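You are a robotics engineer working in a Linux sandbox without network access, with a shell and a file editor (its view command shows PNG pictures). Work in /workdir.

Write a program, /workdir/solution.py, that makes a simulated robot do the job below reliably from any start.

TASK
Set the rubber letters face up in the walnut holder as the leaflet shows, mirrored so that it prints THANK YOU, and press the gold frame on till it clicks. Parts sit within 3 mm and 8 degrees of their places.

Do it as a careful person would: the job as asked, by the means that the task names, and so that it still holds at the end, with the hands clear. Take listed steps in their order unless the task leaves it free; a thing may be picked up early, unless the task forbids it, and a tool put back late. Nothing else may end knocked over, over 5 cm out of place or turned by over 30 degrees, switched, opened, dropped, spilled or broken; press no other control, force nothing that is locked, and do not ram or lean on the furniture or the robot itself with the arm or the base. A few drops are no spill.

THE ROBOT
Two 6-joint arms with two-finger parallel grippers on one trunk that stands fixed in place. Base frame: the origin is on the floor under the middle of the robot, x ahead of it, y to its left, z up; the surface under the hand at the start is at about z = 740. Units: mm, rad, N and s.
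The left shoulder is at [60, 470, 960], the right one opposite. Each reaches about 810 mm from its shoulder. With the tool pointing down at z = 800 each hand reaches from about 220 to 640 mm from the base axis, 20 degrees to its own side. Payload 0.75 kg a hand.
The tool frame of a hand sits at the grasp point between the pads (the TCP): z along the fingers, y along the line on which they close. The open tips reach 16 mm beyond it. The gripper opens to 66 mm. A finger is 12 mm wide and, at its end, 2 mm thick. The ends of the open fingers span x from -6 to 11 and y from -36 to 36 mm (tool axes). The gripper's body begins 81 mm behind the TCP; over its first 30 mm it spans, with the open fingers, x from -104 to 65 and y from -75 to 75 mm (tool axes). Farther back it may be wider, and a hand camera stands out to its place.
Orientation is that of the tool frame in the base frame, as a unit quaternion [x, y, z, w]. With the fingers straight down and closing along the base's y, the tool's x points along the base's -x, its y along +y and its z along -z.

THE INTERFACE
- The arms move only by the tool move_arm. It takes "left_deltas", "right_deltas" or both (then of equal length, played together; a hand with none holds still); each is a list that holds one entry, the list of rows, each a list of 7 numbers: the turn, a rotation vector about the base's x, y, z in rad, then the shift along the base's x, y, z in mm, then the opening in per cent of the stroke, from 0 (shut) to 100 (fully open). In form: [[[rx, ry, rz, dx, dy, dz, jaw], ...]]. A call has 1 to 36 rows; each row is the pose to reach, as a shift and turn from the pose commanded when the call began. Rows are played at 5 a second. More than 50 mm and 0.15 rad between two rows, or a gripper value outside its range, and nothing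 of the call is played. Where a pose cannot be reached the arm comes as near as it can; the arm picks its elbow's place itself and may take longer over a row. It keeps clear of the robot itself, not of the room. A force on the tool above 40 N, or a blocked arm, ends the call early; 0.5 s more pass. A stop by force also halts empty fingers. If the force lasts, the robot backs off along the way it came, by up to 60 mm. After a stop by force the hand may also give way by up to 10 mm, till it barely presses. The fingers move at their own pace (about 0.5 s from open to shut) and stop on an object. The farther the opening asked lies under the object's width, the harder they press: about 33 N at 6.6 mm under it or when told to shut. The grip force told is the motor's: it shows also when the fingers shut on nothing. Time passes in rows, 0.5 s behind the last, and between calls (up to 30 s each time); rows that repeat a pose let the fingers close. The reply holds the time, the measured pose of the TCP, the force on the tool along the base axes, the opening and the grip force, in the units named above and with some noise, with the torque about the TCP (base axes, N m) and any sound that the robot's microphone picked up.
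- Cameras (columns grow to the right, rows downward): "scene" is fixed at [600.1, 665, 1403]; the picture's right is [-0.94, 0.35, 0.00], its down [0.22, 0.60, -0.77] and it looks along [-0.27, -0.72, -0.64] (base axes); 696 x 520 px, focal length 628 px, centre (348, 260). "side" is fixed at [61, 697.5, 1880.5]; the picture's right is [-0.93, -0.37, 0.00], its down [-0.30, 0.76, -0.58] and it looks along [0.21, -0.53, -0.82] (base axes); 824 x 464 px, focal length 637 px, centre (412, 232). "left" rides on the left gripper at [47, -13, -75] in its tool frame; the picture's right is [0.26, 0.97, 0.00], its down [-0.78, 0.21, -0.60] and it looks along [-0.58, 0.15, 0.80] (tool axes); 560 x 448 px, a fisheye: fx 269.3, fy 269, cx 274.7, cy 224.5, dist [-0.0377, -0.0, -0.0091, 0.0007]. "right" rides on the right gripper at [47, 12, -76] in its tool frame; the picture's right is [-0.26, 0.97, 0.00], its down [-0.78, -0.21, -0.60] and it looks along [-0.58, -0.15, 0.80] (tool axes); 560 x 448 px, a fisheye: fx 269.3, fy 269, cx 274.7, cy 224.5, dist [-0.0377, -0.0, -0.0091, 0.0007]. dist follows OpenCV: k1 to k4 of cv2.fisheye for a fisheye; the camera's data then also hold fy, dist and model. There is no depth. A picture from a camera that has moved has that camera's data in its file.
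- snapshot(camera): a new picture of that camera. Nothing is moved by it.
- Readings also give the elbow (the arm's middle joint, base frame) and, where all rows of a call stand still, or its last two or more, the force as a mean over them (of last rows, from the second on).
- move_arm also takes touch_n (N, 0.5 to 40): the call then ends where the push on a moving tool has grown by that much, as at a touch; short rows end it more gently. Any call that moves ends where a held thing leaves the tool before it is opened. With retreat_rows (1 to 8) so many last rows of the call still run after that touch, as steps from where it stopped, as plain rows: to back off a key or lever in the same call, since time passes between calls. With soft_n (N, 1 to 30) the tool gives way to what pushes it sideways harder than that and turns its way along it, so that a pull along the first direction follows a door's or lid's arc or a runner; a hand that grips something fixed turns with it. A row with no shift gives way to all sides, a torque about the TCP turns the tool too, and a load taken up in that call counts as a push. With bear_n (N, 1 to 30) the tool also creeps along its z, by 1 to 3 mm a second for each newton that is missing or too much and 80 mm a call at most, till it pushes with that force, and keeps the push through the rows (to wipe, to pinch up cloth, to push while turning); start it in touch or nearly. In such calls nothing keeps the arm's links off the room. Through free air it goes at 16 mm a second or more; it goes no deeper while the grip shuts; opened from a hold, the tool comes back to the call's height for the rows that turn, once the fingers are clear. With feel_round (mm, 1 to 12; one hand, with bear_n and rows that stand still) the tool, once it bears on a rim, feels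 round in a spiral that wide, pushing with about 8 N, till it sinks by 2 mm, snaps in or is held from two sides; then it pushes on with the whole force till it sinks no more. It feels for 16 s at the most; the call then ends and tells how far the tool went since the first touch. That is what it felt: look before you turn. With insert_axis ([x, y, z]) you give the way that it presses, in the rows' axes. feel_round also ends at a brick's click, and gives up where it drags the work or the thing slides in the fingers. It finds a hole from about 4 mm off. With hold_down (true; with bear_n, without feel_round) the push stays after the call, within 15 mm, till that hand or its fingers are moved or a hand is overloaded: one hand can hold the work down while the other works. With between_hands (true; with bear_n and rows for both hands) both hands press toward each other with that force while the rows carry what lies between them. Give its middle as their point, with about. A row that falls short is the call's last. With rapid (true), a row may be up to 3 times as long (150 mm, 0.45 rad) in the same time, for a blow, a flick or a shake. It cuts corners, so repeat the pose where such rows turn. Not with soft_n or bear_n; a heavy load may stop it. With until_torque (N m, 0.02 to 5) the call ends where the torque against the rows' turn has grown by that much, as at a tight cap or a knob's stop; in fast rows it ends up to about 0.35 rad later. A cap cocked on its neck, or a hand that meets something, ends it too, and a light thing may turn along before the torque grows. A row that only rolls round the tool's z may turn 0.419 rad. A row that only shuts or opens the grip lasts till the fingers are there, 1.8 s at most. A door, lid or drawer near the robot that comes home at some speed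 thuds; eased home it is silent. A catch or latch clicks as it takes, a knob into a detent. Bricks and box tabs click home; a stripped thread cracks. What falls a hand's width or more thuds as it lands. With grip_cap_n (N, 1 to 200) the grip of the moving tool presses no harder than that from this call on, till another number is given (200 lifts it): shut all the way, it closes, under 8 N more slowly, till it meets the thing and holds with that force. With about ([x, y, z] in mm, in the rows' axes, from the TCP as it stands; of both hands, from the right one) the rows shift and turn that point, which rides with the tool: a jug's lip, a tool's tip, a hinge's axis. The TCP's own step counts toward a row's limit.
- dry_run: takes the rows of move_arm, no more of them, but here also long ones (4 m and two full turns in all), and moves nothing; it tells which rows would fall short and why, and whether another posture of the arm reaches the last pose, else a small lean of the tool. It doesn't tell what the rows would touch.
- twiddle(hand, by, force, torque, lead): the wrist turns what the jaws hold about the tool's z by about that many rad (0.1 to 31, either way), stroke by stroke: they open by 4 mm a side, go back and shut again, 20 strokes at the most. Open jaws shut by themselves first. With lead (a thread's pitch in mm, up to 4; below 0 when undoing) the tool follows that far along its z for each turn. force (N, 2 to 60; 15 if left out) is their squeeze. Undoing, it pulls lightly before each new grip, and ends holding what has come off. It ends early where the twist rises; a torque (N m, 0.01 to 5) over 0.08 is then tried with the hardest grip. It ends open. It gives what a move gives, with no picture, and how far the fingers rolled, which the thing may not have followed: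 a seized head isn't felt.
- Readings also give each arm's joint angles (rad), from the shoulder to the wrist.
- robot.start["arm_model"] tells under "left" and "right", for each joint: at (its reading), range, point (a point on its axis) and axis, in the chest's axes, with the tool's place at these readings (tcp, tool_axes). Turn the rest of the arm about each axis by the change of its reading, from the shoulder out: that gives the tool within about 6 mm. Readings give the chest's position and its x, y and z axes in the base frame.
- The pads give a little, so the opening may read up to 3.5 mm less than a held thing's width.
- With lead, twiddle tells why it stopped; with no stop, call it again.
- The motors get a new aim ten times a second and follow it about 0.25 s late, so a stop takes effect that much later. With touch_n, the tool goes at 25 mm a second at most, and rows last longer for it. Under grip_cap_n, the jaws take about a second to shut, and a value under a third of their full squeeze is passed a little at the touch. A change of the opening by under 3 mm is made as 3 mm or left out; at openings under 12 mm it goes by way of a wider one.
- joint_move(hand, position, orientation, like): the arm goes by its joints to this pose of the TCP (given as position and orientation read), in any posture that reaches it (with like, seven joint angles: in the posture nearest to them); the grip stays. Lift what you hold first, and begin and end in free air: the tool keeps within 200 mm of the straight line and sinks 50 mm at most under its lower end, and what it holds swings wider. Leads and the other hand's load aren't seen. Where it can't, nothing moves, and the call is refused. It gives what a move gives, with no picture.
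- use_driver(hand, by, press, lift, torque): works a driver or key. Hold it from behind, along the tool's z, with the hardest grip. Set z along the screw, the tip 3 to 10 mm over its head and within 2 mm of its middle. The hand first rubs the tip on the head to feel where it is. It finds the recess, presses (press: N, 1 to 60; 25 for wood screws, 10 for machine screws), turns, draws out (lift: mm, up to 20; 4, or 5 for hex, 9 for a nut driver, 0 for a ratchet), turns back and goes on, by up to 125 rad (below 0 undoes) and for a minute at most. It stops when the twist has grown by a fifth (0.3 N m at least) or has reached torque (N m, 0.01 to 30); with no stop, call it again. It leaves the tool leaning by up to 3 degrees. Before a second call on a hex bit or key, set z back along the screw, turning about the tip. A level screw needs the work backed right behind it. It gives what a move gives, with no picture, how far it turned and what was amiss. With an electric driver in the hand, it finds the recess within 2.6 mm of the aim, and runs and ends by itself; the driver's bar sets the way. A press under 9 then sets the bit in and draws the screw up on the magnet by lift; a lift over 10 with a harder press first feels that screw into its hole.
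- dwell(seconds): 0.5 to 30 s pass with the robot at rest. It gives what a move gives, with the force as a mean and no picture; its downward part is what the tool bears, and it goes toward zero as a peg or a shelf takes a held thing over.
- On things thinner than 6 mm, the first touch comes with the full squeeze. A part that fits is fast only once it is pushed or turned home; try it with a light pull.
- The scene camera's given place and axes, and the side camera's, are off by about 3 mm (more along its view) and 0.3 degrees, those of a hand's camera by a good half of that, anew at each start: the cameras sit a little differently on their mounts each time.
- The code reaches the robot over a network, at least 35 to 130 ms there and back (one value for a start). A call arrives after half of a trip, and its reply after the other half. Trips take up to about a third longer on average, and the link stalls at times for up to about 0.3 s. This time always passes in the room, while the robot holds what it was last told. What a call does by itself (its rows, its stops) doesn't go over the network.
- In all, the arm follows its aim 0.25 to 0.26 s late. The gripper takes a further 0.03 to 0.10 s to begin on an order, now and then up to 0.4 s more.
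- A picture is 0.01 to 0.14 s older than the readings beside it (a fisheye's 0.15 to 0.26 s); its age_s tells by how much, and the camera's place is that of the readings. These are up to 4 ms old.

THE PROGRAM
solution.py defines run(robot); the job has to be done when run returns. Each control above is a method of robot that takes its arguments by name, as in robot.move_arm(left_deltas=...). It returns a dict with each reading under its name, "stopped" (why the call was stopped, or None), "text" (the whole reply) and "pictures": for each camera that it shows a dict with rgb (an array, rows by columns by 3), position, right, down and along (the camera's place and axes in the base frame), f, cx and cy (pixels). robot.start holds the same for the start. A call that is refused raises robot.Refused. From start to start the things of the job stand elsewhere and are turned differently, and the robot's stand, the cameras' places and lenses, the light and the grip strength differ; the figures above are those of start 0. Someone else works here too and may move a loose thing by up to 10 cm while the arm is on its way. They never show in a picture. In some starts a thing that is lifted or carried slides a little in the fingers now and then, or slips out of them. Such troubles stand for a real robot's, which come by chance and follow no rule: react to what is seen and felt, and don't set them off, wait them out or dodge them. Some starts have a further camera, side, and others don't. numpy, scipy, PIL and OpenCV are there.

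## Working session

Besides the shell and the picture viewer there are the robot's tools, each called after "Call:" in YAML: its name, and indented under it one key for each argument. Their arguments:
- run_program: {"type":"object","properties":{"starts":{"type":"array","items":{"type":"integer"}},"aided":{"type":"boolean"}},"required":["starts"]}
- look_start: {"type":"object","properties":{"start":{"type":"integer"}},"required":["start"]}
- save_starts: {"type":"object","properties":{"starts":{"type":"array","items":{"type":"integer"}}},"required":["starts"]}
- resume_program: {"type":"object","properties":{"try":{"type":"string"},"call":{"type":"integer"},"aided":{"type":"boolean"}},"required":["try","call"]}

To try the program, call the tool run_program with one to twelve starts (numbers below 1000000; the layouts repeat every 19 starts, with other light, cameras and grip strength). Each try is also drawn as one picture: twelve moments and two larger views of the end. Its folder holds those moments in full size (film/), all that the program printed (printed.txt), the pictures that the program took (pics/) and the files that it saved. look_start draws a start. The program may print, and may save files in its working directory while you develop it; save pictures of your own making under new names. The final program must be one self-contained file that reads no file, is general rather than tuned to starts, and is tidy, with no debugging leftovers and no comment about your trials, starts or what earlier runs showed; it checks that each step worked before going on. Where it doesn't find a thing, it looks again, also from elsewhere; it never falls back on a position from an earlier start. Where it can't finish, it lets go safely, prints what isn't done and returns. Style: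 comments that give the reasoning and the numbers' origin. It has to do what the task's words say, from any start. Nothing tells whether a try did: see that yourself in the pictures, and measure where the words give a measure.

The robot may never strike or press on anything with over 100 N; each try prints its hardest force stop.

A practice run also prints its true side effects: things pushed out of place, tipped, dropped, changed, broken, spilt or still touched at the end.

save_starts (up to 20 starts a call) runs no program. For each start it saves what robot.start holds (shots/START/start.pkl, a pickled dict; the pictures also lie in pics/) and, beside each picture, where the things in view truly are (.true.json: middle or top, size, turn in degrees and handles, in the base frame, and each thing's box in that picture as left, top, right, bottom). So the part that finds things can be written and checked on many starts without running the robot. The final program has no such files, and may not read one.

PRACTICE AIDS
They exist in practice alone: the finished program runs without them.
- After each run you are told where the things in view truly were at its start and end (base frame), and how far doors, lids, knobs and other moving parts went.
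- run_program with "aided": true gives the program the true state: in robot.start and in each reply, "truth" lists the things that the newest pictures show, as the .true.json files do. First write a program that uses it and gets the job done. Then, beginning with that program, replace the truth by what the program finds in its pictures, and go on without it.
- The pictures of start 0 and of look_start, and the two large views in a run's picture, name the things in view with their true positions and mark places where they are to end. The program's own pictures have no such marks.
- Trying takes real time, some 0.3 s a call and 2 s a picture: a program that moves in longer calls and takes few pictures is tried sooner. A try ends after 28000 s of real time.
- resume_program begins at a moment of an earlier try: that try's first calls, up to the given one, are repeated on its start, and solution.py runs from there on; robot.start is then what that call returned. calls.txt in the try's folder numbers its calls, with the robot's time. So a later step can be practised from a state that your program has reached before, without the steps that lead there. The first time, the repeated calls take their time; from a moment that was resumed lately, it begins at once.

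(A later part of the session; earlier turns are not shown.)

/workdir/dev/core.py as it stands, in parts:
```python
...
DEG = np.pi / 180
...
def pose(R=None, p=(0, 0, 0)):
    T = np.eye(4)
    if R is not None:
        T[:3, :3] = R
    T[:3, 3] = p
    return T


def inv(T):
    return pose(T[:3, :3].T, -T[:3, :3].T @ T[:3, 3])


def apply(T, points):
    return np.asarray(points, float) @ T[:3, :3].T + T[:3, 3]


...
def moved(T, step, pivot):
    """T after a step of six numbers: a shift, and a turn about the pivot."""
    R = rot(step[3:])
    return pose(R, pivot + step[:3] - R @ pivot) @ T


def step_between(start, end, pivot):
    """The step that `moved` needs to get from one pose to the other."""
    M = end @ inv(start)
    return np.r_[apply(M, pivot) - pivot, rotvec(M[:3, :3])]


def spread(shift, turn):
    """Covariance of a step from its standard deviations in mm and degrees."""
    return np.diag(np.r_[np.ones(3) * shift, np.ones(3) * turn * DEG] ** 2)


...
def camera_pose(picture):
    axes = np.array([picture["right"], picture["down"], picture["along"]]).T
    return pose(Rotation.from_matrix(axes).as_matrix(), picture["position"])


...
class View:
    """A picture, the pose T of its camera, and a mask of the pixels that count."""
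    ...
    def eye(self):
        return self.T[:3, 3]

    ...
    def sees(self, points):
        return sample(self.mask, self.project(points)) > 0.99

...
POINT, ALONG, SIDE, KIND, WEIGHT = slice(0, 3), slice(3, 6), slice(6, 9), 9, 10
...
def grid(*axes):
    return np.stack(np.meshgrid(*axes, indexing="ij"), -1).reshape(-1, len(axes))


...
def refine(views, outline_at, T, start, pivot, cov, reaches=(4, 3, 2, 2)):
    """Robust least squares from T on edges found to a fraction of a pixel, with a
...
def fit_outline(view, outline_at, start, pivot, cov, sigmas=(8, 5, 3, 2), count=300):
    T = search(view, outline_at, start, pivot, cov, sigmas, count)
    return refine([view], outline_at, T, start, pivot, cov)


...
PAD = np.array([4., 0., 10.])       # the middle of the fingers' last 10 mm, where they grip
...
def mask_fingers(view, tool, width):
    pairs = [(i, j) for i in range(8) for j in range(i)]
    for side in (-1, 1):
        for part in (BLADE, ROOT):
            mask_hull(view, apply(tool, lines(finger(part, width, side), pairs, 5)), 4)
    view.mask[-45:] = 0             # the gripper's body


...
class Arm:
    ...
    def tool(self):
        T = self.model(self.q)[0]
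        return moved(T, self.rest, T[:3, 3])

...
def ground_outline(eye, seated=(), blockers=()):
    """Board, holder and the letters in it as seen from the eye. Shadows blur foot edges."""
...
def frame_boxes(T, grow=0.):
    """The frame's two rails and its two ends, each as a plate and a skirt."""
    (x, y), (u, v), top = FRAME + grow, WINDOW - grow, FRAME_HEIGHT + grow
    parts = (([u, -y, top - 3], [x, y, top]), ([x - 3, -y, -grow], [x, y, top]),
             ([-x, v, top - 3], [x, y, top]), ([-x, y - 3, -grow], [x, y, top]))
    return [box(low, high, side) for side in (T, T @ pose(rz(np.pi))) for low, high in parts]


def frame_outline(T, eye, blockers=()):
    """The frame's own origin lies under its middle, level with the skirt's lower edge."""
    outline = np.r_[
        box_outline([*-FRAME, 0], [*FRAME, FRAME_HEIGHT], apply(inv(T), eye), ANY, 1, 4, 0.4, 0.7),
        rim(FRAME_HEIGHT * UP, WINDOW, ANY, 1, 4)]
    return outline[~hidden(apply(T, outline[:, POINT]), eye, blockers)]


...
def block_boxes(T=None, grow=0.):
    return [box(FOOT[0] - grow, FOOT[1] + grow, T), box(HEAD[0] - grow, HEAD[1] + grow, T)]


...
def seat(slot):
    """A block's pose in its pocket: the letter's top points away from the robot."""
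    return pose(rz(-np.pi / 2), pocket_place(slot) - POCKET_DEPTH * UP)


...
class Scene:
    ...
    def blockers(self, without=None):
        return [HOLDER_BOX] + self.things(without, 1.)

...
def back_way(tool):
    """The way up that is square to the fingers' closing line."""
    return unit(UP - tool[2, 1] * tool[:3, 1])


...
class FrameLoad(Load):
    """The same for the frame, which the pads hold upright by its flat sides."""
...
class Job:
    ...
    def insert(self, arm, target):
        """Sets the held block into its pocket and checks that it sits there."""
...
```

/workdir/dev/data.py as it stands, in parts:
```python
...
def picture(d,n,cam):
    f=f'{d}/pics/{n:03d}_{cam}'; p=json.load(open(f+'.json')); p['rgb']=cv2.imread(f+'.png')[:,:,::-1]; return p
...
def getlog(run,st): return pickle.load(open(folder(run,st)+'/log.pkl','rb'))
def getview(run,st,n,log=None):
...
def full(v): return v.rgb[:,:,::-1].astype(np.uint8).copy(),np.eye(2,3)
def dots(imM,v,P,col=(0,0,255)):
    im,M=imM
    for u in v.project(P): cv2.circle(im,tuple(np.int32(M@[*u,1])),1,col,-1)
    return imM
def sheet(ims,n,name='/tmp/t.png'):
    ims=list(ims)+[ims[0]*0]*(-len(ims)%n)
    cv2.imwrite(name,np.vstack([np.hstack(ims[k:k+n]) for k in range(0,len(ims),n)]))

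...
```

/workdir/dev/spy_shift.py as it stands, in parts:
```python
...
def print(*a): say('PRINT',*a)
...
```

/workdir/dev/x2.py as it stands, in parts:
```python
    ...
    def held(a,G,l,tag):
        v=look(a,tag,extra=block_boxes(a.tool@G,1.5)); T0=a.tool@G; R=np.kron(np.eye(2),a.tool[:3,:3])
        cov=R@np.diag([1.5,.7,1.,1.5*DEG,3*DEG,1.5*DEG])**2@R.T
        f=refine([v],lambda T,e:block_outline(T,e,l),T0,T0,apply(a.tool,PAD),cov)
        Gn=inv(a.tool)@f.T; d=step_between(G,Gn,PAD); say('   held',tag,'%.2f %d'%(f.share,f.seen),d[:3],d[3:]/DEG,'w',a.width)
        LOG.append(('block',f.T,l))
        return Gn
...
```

```bash
cd /workdir/dev && cat > /tmp/a.py <<'EOF'
import sys; sys.path.insert(0,'/workdir/dev')
from data import *
ims=[]
for st,ns in ((212,(369,371,381,384,394)),(216,(283,285,295,298,308))):
    log=getlog('030',st)
    for n in ns:
        v=getview('030',st,n,log)
        im=full(v)
        T=v.tool@v.G
        dots(im,v,apply(T,frame_outline(T,v.eye)[:,POINT]))
        t=v.truth['gold retaining frame']; print(st,n,v.hand,v.placed,'tool',v.tool[:3,3],'z',v.tool[:3,2],'x',v.tool[:3,0],'true',t['centre'],t.get('tilt'),t.get('foot_top_z'),t.get('turn'))
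        ims.append(cv2.resize(im[0],(320,256),interpolation=cv2.INTER_AREA))
sheet(ims,5)
for st,ns,name in ((212,(138,141,144),'letter y block'),(216,(126,129,131),'letter y block')):
    log=getlog('030',st)
    for e in log:
        if e[0]=='look' and ns[0]<=e[1]<=ns[2]: print(st,e[1],e[9][name]['centre'],e[9][name].get('turn'))
EOF
python3 /tmp/a.py
```

```text
212 369 left True tool [45.31 11.28 88.7 ] z [ 0.   -0.27 -0.96] x [ 0.    0.96 -0.27] true [464.0, 33.0, 813.0] 1 [804.0, 821.0] None
212 371 left True tool [-1.61 13.95 78.14] z [-0.   -0.28 -0.96] x [-0.    0.96 -0.28] true [418.0, 35.0, 802.0] 1 [794.0, 810.0] None
212 381 left True tool [ 0.35 13.82 60.67] z [ 0.   -0.3  -0.95] x [-0.    0.95 -0.3 ] true [420.0, 34.0, 785.0] 3 [772.0, 798.0] None
212 384 left True tool [-0.85 15.82 74.65] z [-0.   -0.26 -0.97] x [-0.    0.97 -0.26] true [419.0, 37.0, 799.0] 1 [790.0, 808.0] None
212 394 left True tool [-0.81 14.84 59.49] z [ 0.   -0.23 -0.97] x [-0.    0.97 -0.23] true [419.0, 36.0, 783.0] 0 [775.0, 792.0] None
216 283 left True tool [46.27 -2.86 83.89] z [-0.   -0.13 -0.99] x [ 0.    0.99 -0.13] true [415.0, 34.0, 811.0] 0 [803.0, 818.0] None
216 285 left True tool [ 0.5  -2.93 74.11] z [-0.   -0.13 -0.99] x [ 0.    0.99 -0.13] true [370.0, 35.0, 801.0] 0 [793.0, 809.0] None
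216 295 left True tool [ 0.33 -2.86 58.67] z [-0.01 -0.16 -0.99] x [ 0.    0.99 -0.16] true [371.0, 34.0, 786.0] 3 [773.0, 798.0] None
216 298 left True tool [-1.07  1.29 74.02] z [-0.01 -0.12 -0.99] x [ 0.    0.99 -0.12] true [369.0, 37.0, 801.0] 1 [792.0, 809.0] None
216 308 left True tool [-0.38 -1.66 54.35] z [ 0.01 -0.11 -0.99] x [ 0.    0.99 -0.11] true [369.0, 36.0, 782.0] 0 [775.0, 790.0] None
212 141 [337.0, 158.0, 764.0] None
212 144 [343.0, 107.0, 764.0] None
216 129 [291.0, 149.0, 764.0] None
216 131 [300.0, 50.0, 764.0] None
```

View /tmp/t.png

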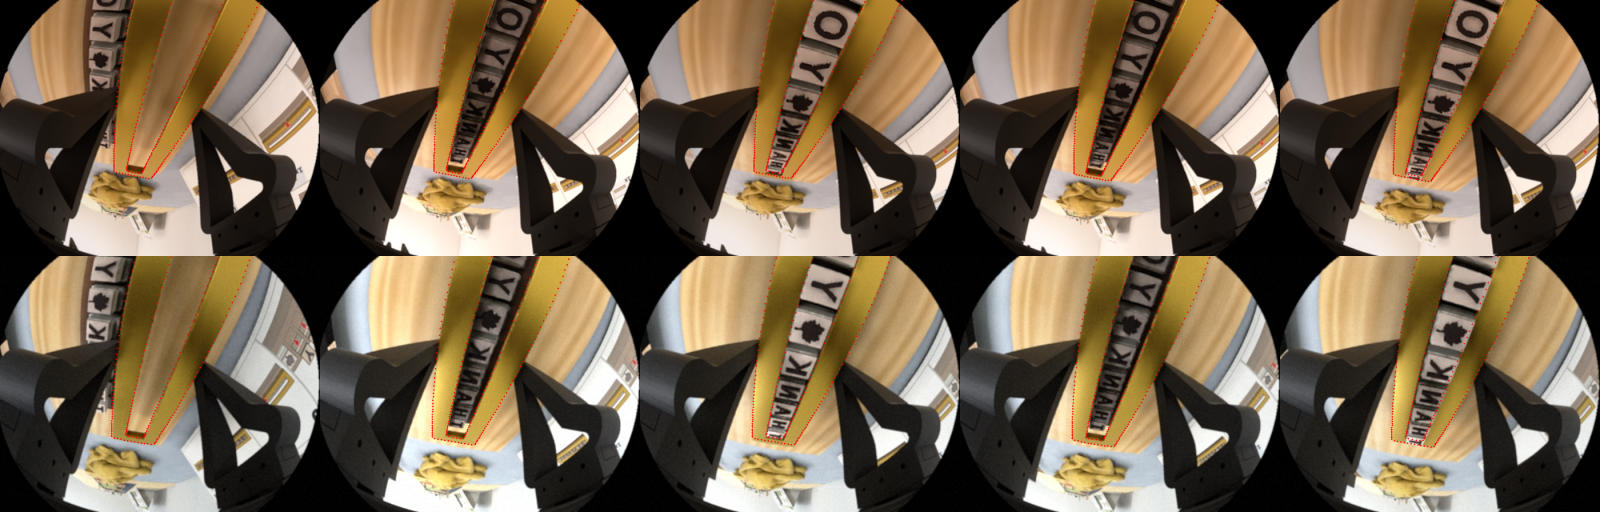

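```bash
cd /workdir/dev && cat src/p8_scene.py; cat src/p6_blocks.py
```

```text
# ---------------------------------------------------------------- what is where

# The table, the cleats round the holder, and room for the heap of cloth at the right.
FIXTURES = [box([-400, -900, -50], [600, 900, 0]), BOARD_BOX, HOLDER_BOX,
            box([-31, -122, BOARD_TOP], [31, 122, 18]),
            box([-130, -600, 0], [170, -350, 40]), box([-110, -600, 0], [150, -395, 90])]
FRAME_SEAT = pose(p=[0, 0, 33])     # its 3 mm plate lies on the blocks' shoulders


def in_place(T, letter):
    """Whether a block is in its pocket, with a margin to the task's 3 mm and 8 degrees.
    Heights are hard to see, but one that has not dropped in stands 12 mm too high."""
    home = seat(LETTERS.index(letter))
    if letter in EITHER_WAY and T[:3, 0] @ home[:3, 0] < 0:
        T = T @ HALF_TURN
    miss = step_between(home, T, apply(home, MIDDLE))
    return norm(miss[:2]) < 2.5 and miss[2] < 5 and norm(miss[3:]) < 5 * DEG


def frame_height(T):
    """How far the frame's highest corner is above its seat; infinite if it is not over it."""
    corners = apply(T, grid([-FRAME[0], FRAME[0]], [-FRAME[1], FRAME[1]], [0]))
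    over = (np.abs(np.abs(corners[:, :2]) - FRAME) < 3).all() and T[2, 2] > 0
    return corners[:, 2].max() - FRAME_SEAT[2, 3] if over else np.inf


class Scene:
    """The things on the table, as last seen."""

    def __init__(self):
        self.leaflet = None
        self.frame = None
        self.seated = set()
        self.blocks = []
        self.doubtful = []          # pale spots that no block has explained
        self.missed = []            # places at which a block was not got hold of

    def sheet(self):
        """The leaflet; until it has been seen, a wall as near as it could stand."""
        if self.leaflet is None:
            return box([0, -500, 0], [20, 500, SHEET[1]], shifted(SHEET_POSE, [140, 0, 0]))
        return box([0, -SHEET[0], -6], [20, *SHEET], self.leaflet @ SHEET_POSE)

    def frame_box(self):
        return [] if self.frame is None else [box([*-FRAME, 0], [*FRAME, FRAME_HEIGHT], self.frame)]

    def grounds(self):
        return [BOARD_BOX, HOLDER_BOX] + self.frame_box()

    def things(self, without=None, grow=0.):
        """Boxes of all that stands on board and table, but for one block or the frame."""
        boxes = [self.sheet()]
        if self.frame is not None and self.frame is not without:
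            boxes += frame_boxes(self.frame, grow)
        for slot in self.seated:
            boxes += block_boxes(seat(slot), min(grow, -0.1))
        for block in self.blocks:
            if block is not without:
                boxes += block_boxes(block.T, grow)
        return boxes

    def blockers(self, without=None):
        return [HOLDER_BOX] + self.things(without, 1.)

    def solids(self, without=None):
        return FIXTURES + self.things(without)

    def block(self, letter):
        return next((block for block in self.blocks if block.letter == letter), None)

    def misses(self, block):
        return sum(norm(place - block.middle) < 15 for place in self.missed)

    def waiting(self):
        """The loose blocks in the order of work. One that lies on the holder is in the
        way and comes first; those that are hard to take or to read come last."""
        def rank(block):
            slot = LETTERS.index(block.letter) if block.letter else len(LETTERS)
            return block.middle[2] < HOLDER_TOP, self.misses(block), slot

        loose = [block for block in self.blocks if rank(block)[2] not in self.seated]
        return sorted(loose, key=rank)

    def is_seated(self, views, slot):
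        """Whether the right letter sits in this pocket, the right way round and home;
        None if no view shows the pocket."""
        T, letter = seat(slot), LETTERS[slot]
        top = apply(T, BLOCK_TOP * UP)
        views = sorted((view for view in views if view.sees(top + grid([-8, 8], [-8, 8], [0])).all()
                        and unit(view.eye - top)[2] > 0.5), key=lambda v: -sharpness(v, top))[:2]
        others = [HOLDER_BOX] + [b for s in self.seated - {slot} for b in block_boxes(seat(s))]

        def shows_it(view):
            match, read, face = read_face([view], T, np.arange(4) * np.pi / 2, 2.5)
            turned = letter not in EITHER_WAY + ("H",) and face[:3, 0] @ T[:3, 0] < 0.5
            fit = fit_block([view], T, letter, others, spread([1, 1, 3], 3))
            return (match > 0.75 and read == letter and not turned
                    and fit.share > 0.4 and in_place(fit.T, letter))

        return any(map(shows_it, views)) if views else None

    def check_seats(self, views):
        """Notes which letters are in; of a pocket that no view shows, nothing changes."""
        if self.frame is not None and norm(self.frame[:2, 3]) < FRAME[0]:
            return                  # the frame covers them
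        for slot in range(9):
            verdict = self.is_seated(views, slot)
            if verdict is not None:
                (self.seated.add if verdict else self.seated.discard)(slot)

    def add(self, block):
        """Enters a block; another one with its letter or at its place was an older sight."""
        self.blocks = [other for other in self.blocks if norm(other.middle - block.middle) > 15
                       and (other.letter is None or other.letter != block.letter)]
        if block.letter and in_place(block.T, block.letter):
            self.seated.add(LETTERS.index(block.letter))
        else:
            self.blocks.append(block)

    def examine(self, views, point, hints=()):
        """Enters the block that the views show near the point, if there is one."""
        grounds, blockers = self.grounds(), self.blockers()
        views = best_views(views, point, blockers)
        if not views:
            return None
        block = find_upright(views, point, grounds, blockers)
        if block is None:
            block, score = find_lying(views, point, grounds, blockers, list(hints))
            block = (find_upright(views, block.middle, grounds, blockers)
                     or (block if score > 0.72 else None))
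        if block:
            self.add(block)
        return block

    def rebuild(self, views):
        """Finds everything anew in a set of views."""
        self.blocks, self.doubtful = [], []
        middle = sorted(views, key=lambda view: norm(view.eye[:2] - [85, 0]))[:4]
        if self.leaflet is None:
            self.leaflet = find_leaflet(views)
        self.frame = self.locate_frame(middle)
        self.check_seats(views)
        grounds, blockers = self.grounds(), self.blockers()
        for point, _ in pale_spots(views, grounds, blockers):
            near = best_views(views, point, blockers)
            if near and self.is_open(point):
                block = find_upright(near, point, grounds, blockers)
                if block and self.block(block.letter) is None:
                    self.add(block)
        # The rest, with the upright blocks out of the picture.
        for point, _ in pale_spots(views, grounds, self.blockers())[:8]:
            if len(self.blocks) + len(self.seated) < 9 and self.is_open(point):
                if self.examine(views, point) is None:
                    self.doubtful.append(point)

    def is_open(self, point):
        """Whether there is room at the point for a block that is not yet known."""
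        return distances(point[None], self.things())[0] > 7

    def locate_frame(self, views):
        """The frame's pose: on the holder, where it was, or else anywhere on the board.
        Of its outline on the holder, 0.55 or more is found, and under 0.45 if it is not there."""
        letters = [b for slot in self.seated for b in block_boxes(seat(slot), 0.5)]

        def settle(T):
            return refine(views, lambda T, eye: frame_outline(T, eye, letters),
                          T, T, T[:3, 3], spread(3, 2), (6, 4, 3, 2))

        fit = max((settle(shifted(FRAME_SEAT, UP * z)) for z in (0, 6, 12)), key=lambda f: f.share)
        if fit.share > 0.52 and frame_height(fit.T) < 6:
            return fit.T
        if self.frame is not None:
            fit = max(fit, settle(self.frame), key=lambda f: f.share)
        stamp = box([*-HOLDER, 0], [*HOLDER, HOLDER_TOP + 4])
        for turns, grounds, cov in ((FRAME_LYING, [BOARD_BOX], spread([4, 6, 1], [0.4, 0.4, 2.5])),
                                    (FRAME_FALLEN, [BOARD_BOX, stamp], spread(6, 8))):
            if fit.share < 0.6:
                fit = max(fit, find_frame(views, turns, grounds, cov), key=lambda f: f.share)
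        return fit.T if fit.share > 0.5 and fit.seen > 60 else None
# ---------------------------------------------------------------- the letter blocks

# A block's frame lies under its foot, with z toward the rubber and y to the letter's top.
FOOT = np.array([[-9., -12, 0], [9, 12, 16]])
HEAD = np.array([[-8.9, -8.95, 16], [8.9, 8.95, 26.5]])
BLOCK_TOP = 28.                     # the letter stands 1.5 mm proud of the head
MIDDLE = np.array([0., 0, 14])
CORNERS = np.array([[x, y, z] for part in (FOOT, HEAD + [[0, 0, 0], [0, 0, 1.5]])
                    for x in part[:, 0] for y in part[:, 1] for z in part[:, 2]])
HALF_TURN = pose(rz(np.pi))


def arc(a, b, start, end, y=0.):
    t = np.linspace(start, end, 1 + abs(end - start) // 15) * DEG
    return np.c_[a * np.cos(t), y + b * np.sin(t)].tolist()


def mirrored(half):
    return half + [[-x, y] for x, y in half[::-1]]


# The faces in the leaflet's order from right to left, traced from close pictures:
# polygons that run anticlockwise round the black.
GLYPHS = {
    "T": [mirrored([[1.5, -6.3], [1.5, 3.95], [5.45, 3.95], [5.45, 6.3]])],
    "H": [mirrored([[2.5, -0.8], [2.5, -6.3], [5.45, -6.3], [5.45, 6.3], [2.5, 6.3],
                    [2.5, 1.6]])],
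    "A": [mirrored([[2.25, -3.1], [3.3, -6.3], [6.2, -6.3], [1.5, 6.3]]),
          [[0, 2.6], [1.3, -0.8], [-1.3, -0.8]]],
    "N": [[[-5.4, -6.3], [-2.3, -6.3], [2.75, 1.7], [2.75, -6.3], [5.4, -6.3], [5.4, 6.3],
           [2.3, 6.3], [-2.75, -1.7], [-2.75, 6.3], [-5.4, 6.3]]],
    "K": [[[5.35, -6.3], [5.35, 6.3], [2.5, 6.3], [2.5, 1.3], [-2.7, 6.3], [-6, 6.3],
           [-0.8, 0.8], [-6.4, -6.3], [-3.1, -6.3], [1.1, -1], [2.5, -2.2], [2.5, -6.3]]],
    "leaf": [[[-3.1, 6.3], [-5.1, 2.8], [-4.9, 1.4], [-6.6, -0.2], [-4.8, -2.8], [-4.5, -4.1],
              [-0.8, -4.9], [-0.4, -7.7], [0.6, -7.7], [0.6, -4.2], [1.5, -3.5], [4.6, -2.7],
              [6.4, 1.7], [4.7, 2.3], [4.6, 3.8], [3, 5.5], [0.7, 4.5], [-0.5, 5.6]]],
    "Y": [mirrored([[1.5, -6.3], [1.5, -0.9], [5.8, 6.3], [2.7, 6.3], [0.1, 1.7]])],
    "O": [arc(6.5, 6.5, 0, 345), arc(3.45, 4.1, 345, 0)],
    "U": [arc(5.55, 5.2, 180, 360, -1.2) + [[5.55, 6.3], [2.75, 6.3]]
          + arc(2.75, 2.75, 360, 180, -1.2) + [[-2.75, 6.3], [-5.55, 6.3]]],
}
LETTERS = list(GLYPHS)
EITHER_WAY = ("N", "O")             # the same after a half turn


@functools.lru_cache(None)
def glyph_edges(letter):
    rows = []
    for polygon in GLYPHS[letter]:
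        corners = np.c_[polygon, np.full(len(polygon), BLOCK_TOP)]
        for a, b in zip(corners, np.roll(corners, -1, 0)):
            if norm(b - a) > 1.2:
                out = np.cross(unit(b - a), UP)         # the tracing took in 0.12 mm of blur
                rows.append(edge(a - 0.12 * out, b - 0.12 * out, out, BRIGHT, 1.5, 0.7, 0.5))
    return np.concatenate(rows)


def body_edges():
    """Samples on all edges of a block, with the normals of the two faces that meet there."""
    profile = np.array([[12, 0], [12, 16], [8.95, 16], [8.95, 26.5]])
    profile = np.r_[profile, profile[::-1] * [-1, 1]]
    ring = [np.c_[np.full(8, x), profile] for x in (-8.95, 8.95)]
    after = np.roll(ring[0], -1, 0)
    faces = np.cross(unit(after - ring[0]), [1, 0, 0])
    rows = []
    for k in range(8):
        parts = [(ring[0][k], ring[1][k], faces[k - 1])]
        parts += [(r[k], r[(k + 1) % 8], np.array([x, 0, 0])) for r, x in zip(ring, (-1, 1))]
        for a, b, face in parts:
            e = edge(a, b, face + faces[k], ANY, 2.5, trim=0.8)
            rows.append(np.c_[e, np.tile(np.r_[face, faces[k]], (len(e), 1))])
    return np.concatenate(rows)


BODY_EDGES = body_edges()


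def block_boxes(T=None, grow=0.):
    return [box(FOOT[0] - grow, FOOT[1] + grow, T), box(HEAD[0] - grow, HEAD[1] + grow, T)]


def glyph_outline(letter, eye):
    """The raised letter shows its base on the eye's side and its top on the other."""
    glyph = glyph_edges(letter).copy()
    glyph[glyph[:, SIDE] @ eye > 0, 2] = HEAD[1, 2]
    return glyph


def block_outline(T, eye, letter=None, blockers=()):
    """What the eye sees of a block with pose T. Creases count less than the silhouette."""
    own = apply(inv(T), eye)
    to_eye = own - BODY_EDGES[:, POINT]
    facing = sum((to_eye * BODY_EDGES[:, k:k + 3]).sum(1) > 0 for k in (11, 14))
    outline = BODY_EDGES[facing > 0, :11]
    outline[:, WEIGHT] = np.where(facing[facing > 0] == 1, 1, 0.3)
    outline = outline[~hidden(outline[:, POINT], own, block_boxes(grow=-0.15))]
    if letter and unit(own - BLOCK_TOP * UP)[2] > 0.35:
        outline = np.r_[outline, glyph_outline(letter, own)]
    return outline[~hidden(apply(T, outline[:, POINT]), eye, blockers)]


def seat(slot):
    """A block's pose in its pocket: the letter's top points away from the robot."""
    return pose(rz(-np.pi / 2), pocket_place(slot) - POCKET_DEPTH * UP)


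@functools.lru_cache(None)
def seated_face(slot):
    """The rim of a seated block's face; it has play, so it counts less than a pocket."""
    return rim(apply(seat(slot), HEAD[1, 2] * UP), HEAD[1, :2], ANY, 1, 4, 0.4)


def seated_glyph(slot, eye):
    T = seat(slot)
    glyph = glyph_outline(LETTERS[slot], apply(inv(T), eye))
    return np.c_[apply(T, glyph[:, POINT]), glyph[:, ALONG] @ T[:3, :3].T,
                 glyph[:, SIDE] @ T[:3, :3].T, glyph[:, KIND:]]
```

```bash
cd /workdir/dev && cat src/p3_hand.py; cat ed.py
```

```text
# ---------------------------------------------------------------- the hand's shape

STROKE = 66.
# Corners of a finger in the tool frame, with y counted outward from half the opening,
# as triangulated in the hand cameras' pictures: its blade, and its root.
BLADE = np.array([[-0.1, -1, 13.6], [9.7, -0.9, 13.7], [8.6, 1.5, 15.7], [0, 1.5, 15.7],
                  [-22.3, 5.1, -49], [20, 6, -39], [18, 19.3, -29.2], [-20, 20, -35]])
ROOT = np.array([[20, 6, -39], [18, 19.3, -29.2], [-22.3, 5.1, -49], [28, 6, -47],
                 [28, 26, -47], [24, 27, -72], [21, 5, -72], [-28, 5, -72]])
PAD = np.array([4., 0., 10.])       # the middle of the fingers' last 10 mm, where they grip
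# Rail, housing, camera and wrist: they fill the span that the robot's data give.
BODY = (([-30, -75, -111], [30, 75, -72]), ([-112, -26, -140], [-30, 26, -81]),
        ([30, -28, -111], [65, 28, -68]), ([-38, -38, -235], [38, 38, -111]))


def finger(corners, width, side):
    return (corners + [0, width / 2, 0]) * [1, side, 1]


def lines(corners, pairs, count):
    return np.concatenate([np.linspace(corners[i], corners[j], count) for i, j in pairs])


def finger_outline(width):
    """The three edges of each finger that always stand against the room."""
    rows = []
    for side in (-1, 1):
        p = finger(BLADE, width, side)
        rows += [edge(p[0], p[4], [-1, -side, 0], BRIGHT, 1.5),
                 edge(p[0], p[1], [0, -side, 1], BRIGHT, 0.7),
                 edge(p[2], p[6], [1, side, 0], BRIGHT, 1.5)]
    return np.concatenate(rows)


def mask_hull(view, points, margin):
    """Takes what the points cover, and a margin in pixels, out of the view's mask."""
    hull = cv2.convexHull(np.round(view.project(points) * 8).astype(np.int32))
    cv2.fillConvexPoly(view.mask, hull, 0, shift=3)
    cv2.polylines(view.mask, [hull], True, 0, 2 * margin, shift=3)


def mask_fingers(view, tool, width):
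    pairs = [(i, j) for i in range(8) for j in range(i)]
    for side in (-1, 1):
        for part in (BLADE, ROOT):
            mask_hull(view, apply(tool, lines(finger(part, width, side), pairs, 5)), 4)
    view.mask[-45:] = 0             # the gripper's body


@functools.lru_cache(None)
def hand_spheres(width):
    """The hand as balls (x, y, z, radius) that include the room it should be given:
    little at the fingertips, which are guided by sight, 7 mm round the body."""
    balls = []
    for side in (-1, 1):
        blade = lines(finger(BLADE, width, side), ((0, 4), (1, 5), (2, 6), (3, 7)), 9)
        balls.append(np.c_[blade, 1 + (16 - blade[:, 2]) / 16])
        balls.append(np.c_[finger(ROOT, width, side), np.full(len(ROOT), 7)])
    for low, high in BODY:
        axes = [np.linspace(a + 9, b - 9, int(np.ceil((b - a - 18) / 24)) + 1)
                for a, b in zip(low, high)]
        middles = grid(*axes)
        balls.append(np.c_[middles, np.full(len(middles), 19)])
    return np.concatenate(balls)


def clearance(tool, width, solids, load=np.zeros((0, 4))):
    """The least gap between the solids and the hand with its load, beyond their room."""
    balls = np.r_[hand_spheres(round(width)), load]
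    return (distances(apply(tool, balls[:, :3]), solids) - balls[:, 3]).min()


# ---------------------------------------------------------------- the arm's kinematics

# The links and joint ranges of robot.start["arm_model"], in one sense for both arms.
SHOULDER = {"left": np.array([60., 470, 960]), "right": np.array([60., -470, 960])}
SENSE = {"left": np.array([-1, 1, 1, -1, 1, -1]), "right": np.ones(6)}
UPPER_ARM, FOREARM, WRIST_TO_TCP = np.array([59.6, 0, 300]), 300., 199.7
# The ranges are cut to keep the elbow bent (straight at 0.2) and the wrist unflipped.
LOWEST = np.array([-2.9, -1.6, 0.5, -1.5, 0.3, -2.95])
HIGHEST = np.array([2.9, 1.15, 2.75, 1.5, 2.1, 2.95])
# The robot keeps these points of its hand out of a bar across its front, which ends at
# x = 200 and z = 860 of the base frame; both are fitted to what dry_run refuses.
GUARDED = np.concatenate([np.linspace([0, 17 * y, 16], [16 * x, 58 * y, -91], 8)
                          for x in (-1, 1) for y in (-1, 1)]
                         + [grid([-32, 38], [-17, 17], [-64, -94]), [[-95, 0, -118]]])


def chain(hand, q):
    """The tool's pose in the base frame, and a point and the axis of each joint."""
    waist = rz(q[0])
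    upper = waist @ ry(q[1])
    fore = upper @ ry(q[2])
    wrist = fore @ rz(q[3]) @ ry(q[4])
    shoulder = SHOULDER[hand]
    elbow = shoulder + upper @ UPPER_ARM
    centre = elbow + fore[:, 2] * FOREARM
    return (pose(wrist @ rz(q[5]), centre + wrist[:, 2] * WRIST_TO_TCP),
            np.array([shoulder, shoulder, elbow, centre, centre, centre]),
            np.array([UP, waist[:, 1], waist[:, 1], fore[:, 2], wrist[:, 1], wrist[:, 2]]))


def joints_for(hand, T):
    """The elbow-up joint angles for a tool pose; too far off, the arm comes out straight."""
    centre = T[:3, 3] - T[:3, 2] * WRIST_TO_TCP - SHOULDER[hand]
    upper, offset = norm(UPPER_ARM), np.arctan2(UPPER_ARM[0], UPPER_ARM[2])
    bend = np.arccos(np.clip((centre @ centre - upper ** 2 - FOREARM ** 2)
                             / (2 * upper * FOREARM), -1, 1))
    waist = np.arctan2(centre[1], centre[0])
    shoulder = (np.arctan2(np.hypot(*centre[:2]), centre[2]) - offset
                - np.arctan2(FOREARM * np.sin(bend), upper + FOREARM * np.cos(bend)))
    M = (rz(waist) @ ry(shoulder + bend + offset)).T @ T[:3, :3]
    return np.array([waist, shoulder, bend + offset, np.arctan2(M[1, 2], M[0, 2]),
                     np.arccos(np.clip(M[2, 2], -1, 1)), np.arctan2(M[2, 1], -M[2, 0])])


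def meets_bar(hand, q):
    points = apply(chain(hand, q)[0], GUARDED)
    return ((points[:, 0] < 200) & (points[:, 2] < 860)).any()


def jacobian(points, axes, pivot):
    return np.r_[np.cross(axes, pivot - points).T, axes.T]


def gravity(hand, q):
    """Torque of the arm's weight on each joint in N m, from rough masses of the links."""
    tool, points, axes = chain(hand, q)
    torque = np.zeros(6)
    for kg, middle, joints in ((0.8, (points[1] + points[2]) / 2, 2),
                               (0.7, (points[2] + points[3]) / 2, 3),
                               (1.0, points[3] + 80 * tool[:3, 2], 6)):
        torque[:joints] -= kg * 9.81e-3 * jacobian(points, axes, middle)[2, :joints]
    return torque
def sub(f,a,b,n=1):
    import glob
    f=glob.glob('/workdir/dev/src/'+f+'*.py')[0] if len(f)==2 else '/workdir/dev/'+f
    s=open(f).read(); assert s.count(a)>=1,(f,a); open(f,'w').write(s.replace(a,b) if n==0 else s.replace(a,b,n))
def cut(f,a,b,new):
    import glob
    f=glob.glob('/workdir/dev/src/'+f+'*.py')[0] if len(f)==2 else '/workdir/dev/'+f
    s=open(f).read(); i=s.index(a); j=s.index(b,i+1) if b else len(s); open(f,'w').write(s[:i]+new+s[j:])
```

```bash
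cd /workdir/dev && ls -d ../runs/*/log.pkl | sed 's/.*runs\///; s/_start.*//' | uniq -c | tr '\n' ' '; cat > held.py <<'EOF'
"""Share of the held frame's outline, with and without the letters as blockers."""
import sys,os; os.environ['OMP_NUM_THREADS']=os.environ['OPENBLAS_NUM_THREADS']='1'
from data import *
import multiprocessing
cv2.setNumThreads(1)
def one(d):
    run,st=d.split('/')[-2].split('_start'); out=[]
    try: log=getlog(run,st)
    except Exception: return out
    for e in log:
        if e[0]=='look' and len(e)>13 and e[8] is not None and e[5]>40:
            try: v=getview(run,st,e[1],log)
            except Exception as x: continue
            T=v.tool@v.G; pivot=apply(v.tool,PAD); across,up=v.tool[:3,1],back_way(v.tool)
            axes=np.kron(np.eye(2),np.c_[across,np.cross(up,across),up]); cov=axes@FrameLoad.PLAY@axes.T
            r=[]
            for grow in (None,0.5,1.):
                B=[] if grow is None else [b for s in v.scene.seated for b in block_boxes(seat(s),grow)]
                f=max((refine([v],lambda T,eye:frame_outline(T,eye,B),S,S,pivot,cov) for S in (moved(T,axes@s,pivot) for s in grid([0],[0],[-3,0,3],[-3*DEG,0,3*DEG],[0],[0]))),key=lambda f:f.share)
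                r+=[f.share,f.seen]
            out.append((run,st,e[1],T[2,3]-33,*r,np.arccos(-v.tool[2,2])/DEG))
    return out
if __name__=='__main__':
    D=[d for d in sorted(glob.glob('/workdir/runs/*/log.pkl')) if int(d.split('/')[-2][:3])>=17]
    with multiprocessing.Pool(2) as p: R=[x for r in p.map(one,D,1) for x in r]
    pickle.dump(R,open('/tmp/held.pkl','wb'))
    A=np.array([r[3:] for r in R]); print(len(A))
    for name,m in (('low',A[:,0]<9),('high',A[:,0]>=9)):
        print(name,m.sum())
        for k in (1,3,5): print(np.sort(A[m,k])[:10],np.median(A[m,k]).round(2))
    for r in sorted(R,key=lambda r:r[6])[:10]: print(r[:3],np.array(r[3:]))
EOF
timeout 550 python3 held.py
```

```text
      1 003       4 004       1 005       6 006       3 007       4 008       1 010       1 011       2 012       1 013       6 015      12 016      12 017       1 018       1 019       1 020       2 023       2 024       2 026       1 028       6 030 151
low 61
[0.44 0.45 0.49 0.51 0.53 0.53 0.54 0.54 0.55 0.57] 0.64
[0.54 0.58 0.61 0.61 0.61 0.65 0.65 0.67 0.68 0.69] 0.78
[0.58 0.66 0.68 0.69 0.69 0.69 0.71 0.72 0.72 0.72] 0.8
high 90
[0.51 0.55 0.57 0.58 0.58 0.58 0.59 0.59 0.59 0.59] 0.65
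[0.51 0.55 0.57 0.58 0.58 0.58 0.59 0.59 0.59 0.59] 0.65
[0.51 0.55 0.57 0.58 0.58 0.58 0.59 0.59 0.59 0.59] 0.65
('030', '223', 302) [ 22.34   0.51 147.76   0.51 147.76   0.51 147.76  24.39]
('030', '216', 308) [  1.52   0.44 168.19   0.54 118.45   0.69  84.56   6.12]
('018', '13', 50) [ 29.01   0.55 175.75   0.55 175.75   0.55 175.75   7.66]
('017', '10', 315) [ 33.57   0.57 168.     0.57 168.     0.57 168.    15.66]
('017', '32', 253) [ 33.27   0.58 149.     0.58 149.     0.58 149.    16.11]
('030', '215', 289) [  2.94   0.53 171.38   0.58 122.41   0.74  81.9   14.16]
('030', '223', 300) [ 31.32   0.58 147.21   0.58 147.21   0.58 147.21  23.85]
('017', '2', 266) [ 33.43   0.58 172.8    0.58 172.8    0.58 172.8    0.54]
('017', '16', 323) [ 33.05   0.59 137.     0.59 137.     0.59 137.    31.86]
('030', '216', 298) [ 21.44   0.59 167.85   0.59 167.85   0.59 167.85   6.86]
```

```bash
cd /workdir/dev && sed -n '/^class View/,/^def pale_spots/p' src/p2_fit.py | head -330
```

```text
class View:
    """A picture, the pose T of its camera, and a mask of the pixels that count."""

    def __init__(self, picture, T):
        self.lens = Lens(picture)
        self.T = T
        self.rgb = picture["rgb"].astype(np.float32)
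        self.log = np.log(self.rgb + 10)        # the 10 keeps the grain of black down
        self.mask = self.lens.frame_mask()
        self.placed = False         # whether the board in it has confirmed T
        self.fields = {}

    @property
    def eye(self):
        return self.T[:3, 3]

    def project(self, points):
        return self.lens.pixels((points - self.eye) @ self.T[:3, :3])

    def sees(self, points):
        return sample(self.mask, self.project(points)) > 0.99

    def on_plane(self, uv, z):
        rays = self.lens.rays(uv) @ self.T[:3, :3].T
        return self.eye + rays * ((z - self.eye[2]) / np.minimum(rays[..., 2], -1e-3))[..., None]

    def backdrops(self, colour):
        """The colour that the bare board and the bare table would have at each pixel.
        Shadows and glare change them from place to place."""
        xs, ys = np.arange(-176, 140, 8.), np.arange(-320, 310, 8.)
        points = grid(xs, ys, [BOARD_TOP / 2]).reshape(len(xs), len(ys), 3)
        values = np.float64(sample(colour, self.project(points)))
        on = [self.sees(points) & (beyond_board(points) * side > 6) for side in (-1, 1)]
        board, table = values[on[0]], values[on[1]]
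        apart = np.array([0.58, 0.22, -0.2])    # board less table, if one is out of view
        board = np.median(board if len(board) > 12 else np.r_[board, table + apart], 0)
        table = np.median(table, 0) if len(table) > 12 else board - apart
        cells = (self.coarse_places()[..., 1::-1] - [ys[0], xs[0]]) / 8
        cells = np.clip(cells, 0, [len(ys) - 1, len(xs) - 1])
        for where, usual, leeway in zip(on, (board, table), ([0.3, 0.2, 0.5], [0.12, 0.07, 0.5])):
            level = local_median(values, where & (np.abs(values - usual) < leeway).all(-1), usual)
            yield cv2.resize(sample(np.float32(level), cells), tuple(self.lens.size))

    def coarse_places(self):
        """The places on the table that every eighth pixel shows."""
        return self.on_plane(np.indices(self.lens.size // 8).T * 8 + 3.5, 0)

    def pale(self):
        """How much each pixel has a block's colour. In red over blue, the blocks lie 0.2
        to 0.6 of the way from table to board; a glaring one outshines the table."""
        colour = blur(self.log, 0.8) @ np.float32([FEATURES[WARM], [1, -1, 0], FEATURES[BRIGHT]]).T
        board, table = self.backdrops(colour)
        scale = np.maximum(board - table, np.float32([0.2, 0.1, 1]))
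        warm, red, bright = np.moveaxis((colour - table) / scale, -1, 0)
        # Well off the board the floor may show. It is as warm as a block, but redder.
        floor = ramp(beyond_board(self.coarse_places()), 20, 30)
        floor = cv2.resize(floor, tuple(self.lens.size)) * ramp(red, 0.35, 0.55)
        # Where the camera clips to white, block and table may look alike.
        glare = np.maximum(ramp(bright, 0.05, 0.11),
                           0.7 * ramp(blur(self.rgb.min(-1), 1.), 251, 254.5))
        return np.float32(np.maximum(ramp(warm, 0.08, 0.17), glare)
                          * ramp(warm, 0.76, 0.6) * (1 - floor))

    def field(self, kind, sigma):
        """Edge vectors of one kind, about 1 long on a clear edge, spread over sigma
        pixels. For ANY the angle is doubled, so that the sense drops out."""
        if (kind, 0) not in self.fields:
            if kind == ANY:
                gx, gy = slopes(blur(self.log, 0.7))
                a, b = (gx * gx - gy * gy).mean(2), 2 * (gx * gy).mean(2)
                size = np.sqrt(np.hypot(a, b))
            else:
                a, b = slopes(blur(-self.pale if kind == PALE else self.log @ FEATURES[kind], 1.0))
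                size = np.hypot(a, b)
            size = (size * 3.5 / CONTRAST[kind]) ** 2       # an edge is 3.5 pixels wide
            scale = size / (1 + size) * self.mask / (np.hypot(a, b) + 1e-9)
            self.fields[kind, 0] = np.dstack([a * scale, b * scale])
        if (kind, sigma) not in self.fields:
            spread_out = blur(self.fields[kind, 0], sigma)
            self.fields[kind, sigma] = spread_out * np.float32(np.hypot(1, sigma / 1.8))
        return self.fields[kind, sigma]


# ---------------------------------------------------------------- fitting outlines

# An outline is an array with a row for each sample along a thing's edges: the point,
# the edge's direction, the side on which the feature is higher, its kind, a weight.
POINT, ALONG, SIDE, KIND, WEIGHT = slice(0, 3), slice(3, 6), slice(6, 9), 9, 10


def edge(a, b, side, kind, gap, weight=1., trim=1.2):
    """Samples about `gap` apart from a to b, kept `trim` away from the corners."""
    a, b = np.array(a, float), np.array(b, float)
    length = norm(b - a)
    count = max(1, round((length - 2 * trim) / gap))
    s = trim + (np.arange(count) + 0.5) / count * (length - 2 * trim)
    along = (b - a) / length
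    return np.c_[a + s[:, None] * along, np.tile(np.r_[along, side, kind, weight], (count, 1))]


def box_outline(low, high, eye, kind, sense, gap, foot=1., crease=0.):
    """The silhouette of a box; sense is 1 where the feature is higher outside. Its
    foot edges, and the creases under its lit top, get weights of their own."""
    ends = np.array([low, high], float)
    rows = []
    for axis in range(3):
        i, j = (axis + 1) % 3, (axis + 2) % 3
        for a, b in ((0, 0), (0, 1), (1, 0), (1, 1)):
            start, out = ends[0].copy(), np.zeros(3)
            start[i], start[j], out[i], out[j] = ends[a, i], ends[b, j], 2 * a - 1, 2 * b - 1
            end = start.copy()
            end[axis] = high[axis]
            facing = (eye - start) * out > 0
            if facing[i] != facing[j]:
                rows.append(edge(start, end, out * sense, kind, gap,
                                 foot if out[2] < 0 else 1.))
            elif facing[i] and crease and out[2] > 0:
                rows.append(edge(start, end, UP - out, BRIGHT, gap, crease))
    return np.concatenate(rows)


def linearise(view, outline, T, pivot):
    """Pixels, their normals, their derivatives by a step of T, and pixels per mm."""
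    points = apply(T, outline[:, POINT])
    uv = view.project(points)
    J = np.stack([view.project(points + d * 0.01) - uv for d in np.eye(3)], -1) / 0.01
    along = np.einsum("nij,nj->ni", J, outline[:, ALONG] @ T[:3, :3].T)
    side = np.einsum("nij,nj->ni", J, outline[:, SIDE] @ T[:3, :3].T)
    normal = unit(np.c_[along[:, 1], -along[:, 0]])
    normal *= np.where((normal * side).sum(1) < 0, -1, 1)[:, None]
    return uv, normal, np.concatenate([J, np.cross((points - pivot)[:, None], J)], -1), norm(along)


def response(view, uv, normal, kind, sigma):
    """How well the picture's edges agree with samples of one kind, from 0 to 1."""
    if kind == ANY:
        x, y = normal[..., 0], normal[..., 1]
        normal = np.stack([x * x - y * y, 2 * x * y], -1)
    return np.maximum((sample(view.field(kind, sigma), uv) * normal).sum(-1), 0)


def search(view, outline_at, start, pivot, cov, sigmas=(8, 5, 3, 2), count=600):
    """The pose near `start` whose outline best meets the picture's edges: random
    steps drawn from cov, the best of which are bred on ever sharper edges."""
    info = np.linalg.inv(cov)
    steps, T = np.zeros((1, 6)), start
    for level, sigma in enumerate(sigmas):
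        outline = outline_at(T, view.eye)
        uv, normal, J, scale = linearise(view, outline, T, pivot)
        near = np.flatnonzero((np.abs(uv - view.lens.size / 2) < view.lens.size / 2 + 15).all(1))
        if len(near) < 8:
            return T
        near = RNG.permutation(near)[:300]
        outline, uv, normal, J = outline[near], uv[near], normal[near], J[near]
        weight = outline[:, WEIGHT] * np.minimum(scale[near], 1)
        here = step_between(start, T, pivot)
        across = np.einsum("ni,nij->nj", normal, J)
        metric = across.T @ across / len(across)
        for turn, reach in enumerate((0.8, 0.8, 0.4)):
            if level == turn == 0:
                new = RNG.multivariate_normal(np.zeros(6), cov, 5 * count)
            else:
                jitter = np.linalg.inv(2 * info + metric / (sigma * reach) ** 2)
                new = (steps[RNG.integers(len(steps), size=count)]
                       + RNG.normal(size=(count, 6)) @ np.linalg.cholesky(jitter).T)
            steps = np.r_[steps, new]
            score = -0.5 * np.einsum("ni,ij,nj->n", steps, info, steps)
            for kind in np.unique(outline[:, KIND]).astype(int):
                i = outline[:, KIND] == kind
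                shift = ((steps - here) @ J[i].reshape(-1, 6).T).reshape(len(steps), -1, 2)
                score += response(view, uv[i] + shift, normal[i], kind, sigma) @ weight[i]
            steps = steps[np.argsort(-score)[:20]]
        T = moved(start, steps[0], pivot)
    return T


def agreement(view, outline, R, places, sigma):
    """For each place, the weight of the outline, turned by R, that meets an edge there."""
    points = (outline[:, POINT] @ R.T) + places[:, None]
    uv = view.project(points)
    along = view.project(points + outline[:, ALONG] @ R.T) - uv
    side = view.project(points + outline[:, SIDE] @ R.T) - uv
    normal = unit(along[..., ::-1] * [1, -1])
    normal *= np.sign((normal * side).sum(-1))[..., None]
    weight = outline[:, WEIGHT] * np.minimum(norm(along), 1)
    kinds = outline[:, KIND]
    return sum((response(view, uv[:, kinds == kind], normal[:, kinds == kind], int(kind), sigma)
                * weight[:, kinds == kind]).sum(1) for kind in np.unique(kinds))


def grid(*axes):
    return np.stack(np.meshgrid(*axes, indexing="ij"), -1).reshape(-1, len(axes))


def sweep(views, outline, places, yaws, sigma, count=4):
    """The level poses, of all these, at which an outline fits best: at most one for
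    each yaw, the best first."""
    best = []
    for yaw in yaws:
        score = sum(agreement(view, outline, rz(yaw), places, sigma) for view in views)
        best.append((score.max(), pose(rz(yaw), places[score.argmax()])))
    return [T for _, T in sorted(best, key=lambda pair: -pair[0])[:count]]


def find_edges(view, uv, normal, kinds, reach):
    """Offset along each normal to the nearest fitting edge, and its clarity (0 to 1)."""
    t = np.arange(-reach - 1.5, reach + 1.6, 0.5)
    along = np.c_[-normal[:, 1], normal[:, 0]]
    profile = sum(sample(view.rgb, (uv + s * along)[:, None] + t[:, None] * normal[:, None])
                  for s in (-1.2, 0, 1.2)) / 3
    log = np.log(profile + 10)
    change = log[:, 4:] - log[:, :-4]
    signed = np.einsum("ntc,nc->nt", change, FEATURES[np.minimum(kinds, GOLD)])
    signed = np.where((kinds == ANY)[:, None], norm(change) / 3 ** 0.5, signed)
    clarity = np.tanh(1.5 * signed / CONTRAST[kinds][:, None])
    # The blur mixes plain colours, not logarithms: the edge lies at their steepest.
    steep, t = norm(profile[:, 4:] - profile[:, :-4]), t[2:-2]
    peak = (steep[:, 1:-1] >= steep[:, :-2]) & (steep[:, 1:-1] > steep[:, 2:])
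    merit = np.where(peak, (clarity * np.exp(-0.5 * (t / reach) ** 2))[:, 1:-1], -1)
    rows, best = np.arange(len(uv)), merit.argmax(1) + 1
    a, b, c = (steep[rows, best + k] for k in (-1, 0, 1))
    good = merit.max(1) > 0.15
    offset = np.where(good, t[best] + 0.25 * (a - c) / np.minimum(a - 2 * b + c, -1e-6), 0)
    good &= sample(view.mask, uv + normal * offset[:, None]) > 0.99
    return offset, np.where(good, clarity[rows, best], 0)


class Fit:
    """A fitted pose T; `info` is what the pictures tell about a step from it, `seen`
    the weight of the outline in view and `share` the part of that found there."""

    def __init__(self, T, info, seen, share):
        self.T, self.info, self.seen, self.share = T, info, seen, share


def refine(views, outline_at, T, start, pivot, cov, reaches=(4, 3, 2, 2)):
    """Robust least squares from T on edges found to a fraction of a pixel, with a
    prior of covariance cov about `start`."""
    prior = np.linalg.inv(cov)
    for reach in reaches:
        parts = []
        for view in views:
            outline = outline_at(T, view.eye)
            outline = outline[view.sees(apply(T, outline[:, POINT]))]
            if len(outline):
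                uv, normal, J, scale = linearise(view, outline, T, pivot)
                offset, clarity = find_edges(view, uv, normal, outline[:, KIND].astype(int), reach)
                parts.append(np.c_[np.einsum("ni,nij->nj", normal, J), offset, clarity,
                                   outline[:, WEIGHT] * np.minimum(scale, 1)])
        if not parts:
            return Fit(T, np.zeros((6, 6)), 0., 0.)
        rows = np.concatenate(parts)
        A, (offset, clarity, weight) = rows[:, :6], rows[:, 6:].T
        pull, step = prior @ step_between(start, T, pivot), np.zeros(6)
        for _ in range(5):
            agree = clarity / (1 + ((offset - A @ step) / (0.4 * reach)) ** 2) ** 2
            weighted = A.T * (agree * weight)
            step = np.linalg.solve(weighted @ A + prior, weighted @ offset - pull)
        T = moved(T, step, pivot)
    return Fit(T, weighted @ A, weight.sum(), agree @ weight / (weight.sum() + 1e-9))


def fit_outline(view, outline_at, start, pivot, cov, sigmas=(8, 5, 3, 2), count=300):
    T = search(view, outline_at, start, pivot, cov, sigmas, count)
    return refine([view], outline_at, T, start, pivot, cov)
```

```bash
cd /workdir/dev && cat > /tmp/a.py <<'EOF'
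import sys; sys.path.insert(0,'/workdir/dev')
from data import *
d='/workdir/runs/029_start217'
B=pose(p=[470,-115,740]); ims=[]
mount=pose(np.array([[0.26,0.97,0],[-0.78,0.21,-0.6],[-0.58,0.15,0.8]]).T,[47,-13,-75])
mount[:3,:3]=Rotation.from_matrix(mount[:3,:3]).as_matrix()
fr=pose(p=[85,0,10])
for n,seated in ((12,[]),(15,[]),(339,range(9)),(350,range(9)),(358,range(9)),(420,range(9)),(428,range(9)),(439,range(9))):
    p=picture(d,n,'left'); T=inv(B)@camera_pose(p); v=View(p,T); tool=T@inv(mount); mask_fingers(v,tool,66)
    bl=frame_boxes(fr,1.5)+[b for s in seated for b in block_boxes(seat(s),-0.1)]
    oa=lambda T,eye: ground_outline(apply(inv(T),eye),set(seated),bl)
    fits=[fit_outline(v,oa,np.eye(4),tool[:3,3],spread(10,3),count=1500) for _ in range(10)]
    f=max(fits,key=lambda f:f.share*f.seen)
    print(n,'share %.2f seen %.0f'%(f.share,f.seen),np.array(sorted(x.share for x in fits)),step_between(tool,inv(f.T)@tool,tool[:3,3])*[1,1,1,57,57,57])
    v.T=inv(f.T)@v.T
    im=full(v); o=oa(np.eye(4),v.eye); dots(im,v,o[v.sees(o[:,POINT]),POINT]); ims.append(cv2.resize(im[0],(400,320),interpolation=cv2.INTER_AREA))
sheet(ims,4)
EOF
python3 /tmp/a.py
```

```text
12 share 0.64 seen 210 [0.64 0.64 0.64 0.64 0.64 0.64 0.64 0.64 0.64 0.64] [-6.85 -5.48  1.98  3.36 -3.46 -3.79]
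15 share 0.71 seen 241 [0.71 0.71 0.71 0.71 0.71 0.71 0.71 0.71 0.71 0.71] [-3.76 -3.1   1.21  2.61 -3.74 -3.7 ]
339 share 0.43 seen 135 [0.18 0.19 0.19 0.2  0.2  0.2  0.2  0.23 0.41 0.43] [-14.91  -7.41  -2.82   3.25  -6.46  -3.51]
350 share 0.46 seen 210 [0.2  0.45 0.45 0.45 0.45 0.45 0.45 0.45 0.46 0.46] [-3.6  -6.09  5.3   2.8  -3.72 -3.25]
358 share 0.51 seen 132 [0.5  0.5  0.51 0.51 0.51 0.51 0.51 0.51 0.51 0.51] [-8.56 -2.1   3.28  2.58 -3.19 -4.45]
420 share 0.47 seen 176 [0.33 0.33 0.33 0.46 0.47 0.47 0.47 0.47 0.47 0.47] [-5.82 -1.94 -1.63  3.31 -3.17 -3.37]
428 share 0.50 seen 137 [0.49 0.49 0.49 0.49 0.49 0.49 0.49 0.49 0.5  0.5 ] [-2.41 -2.07  0.66  2.46 -3.88 -3.96]
439 share 0.45 seen 187 [0.33 0.33 0.33 0.33 0.33 0.33 0.35 0.35 0.45 0.45] [-5.66 -1.94 -1.72  3.31 -3.24 -3.31]
```

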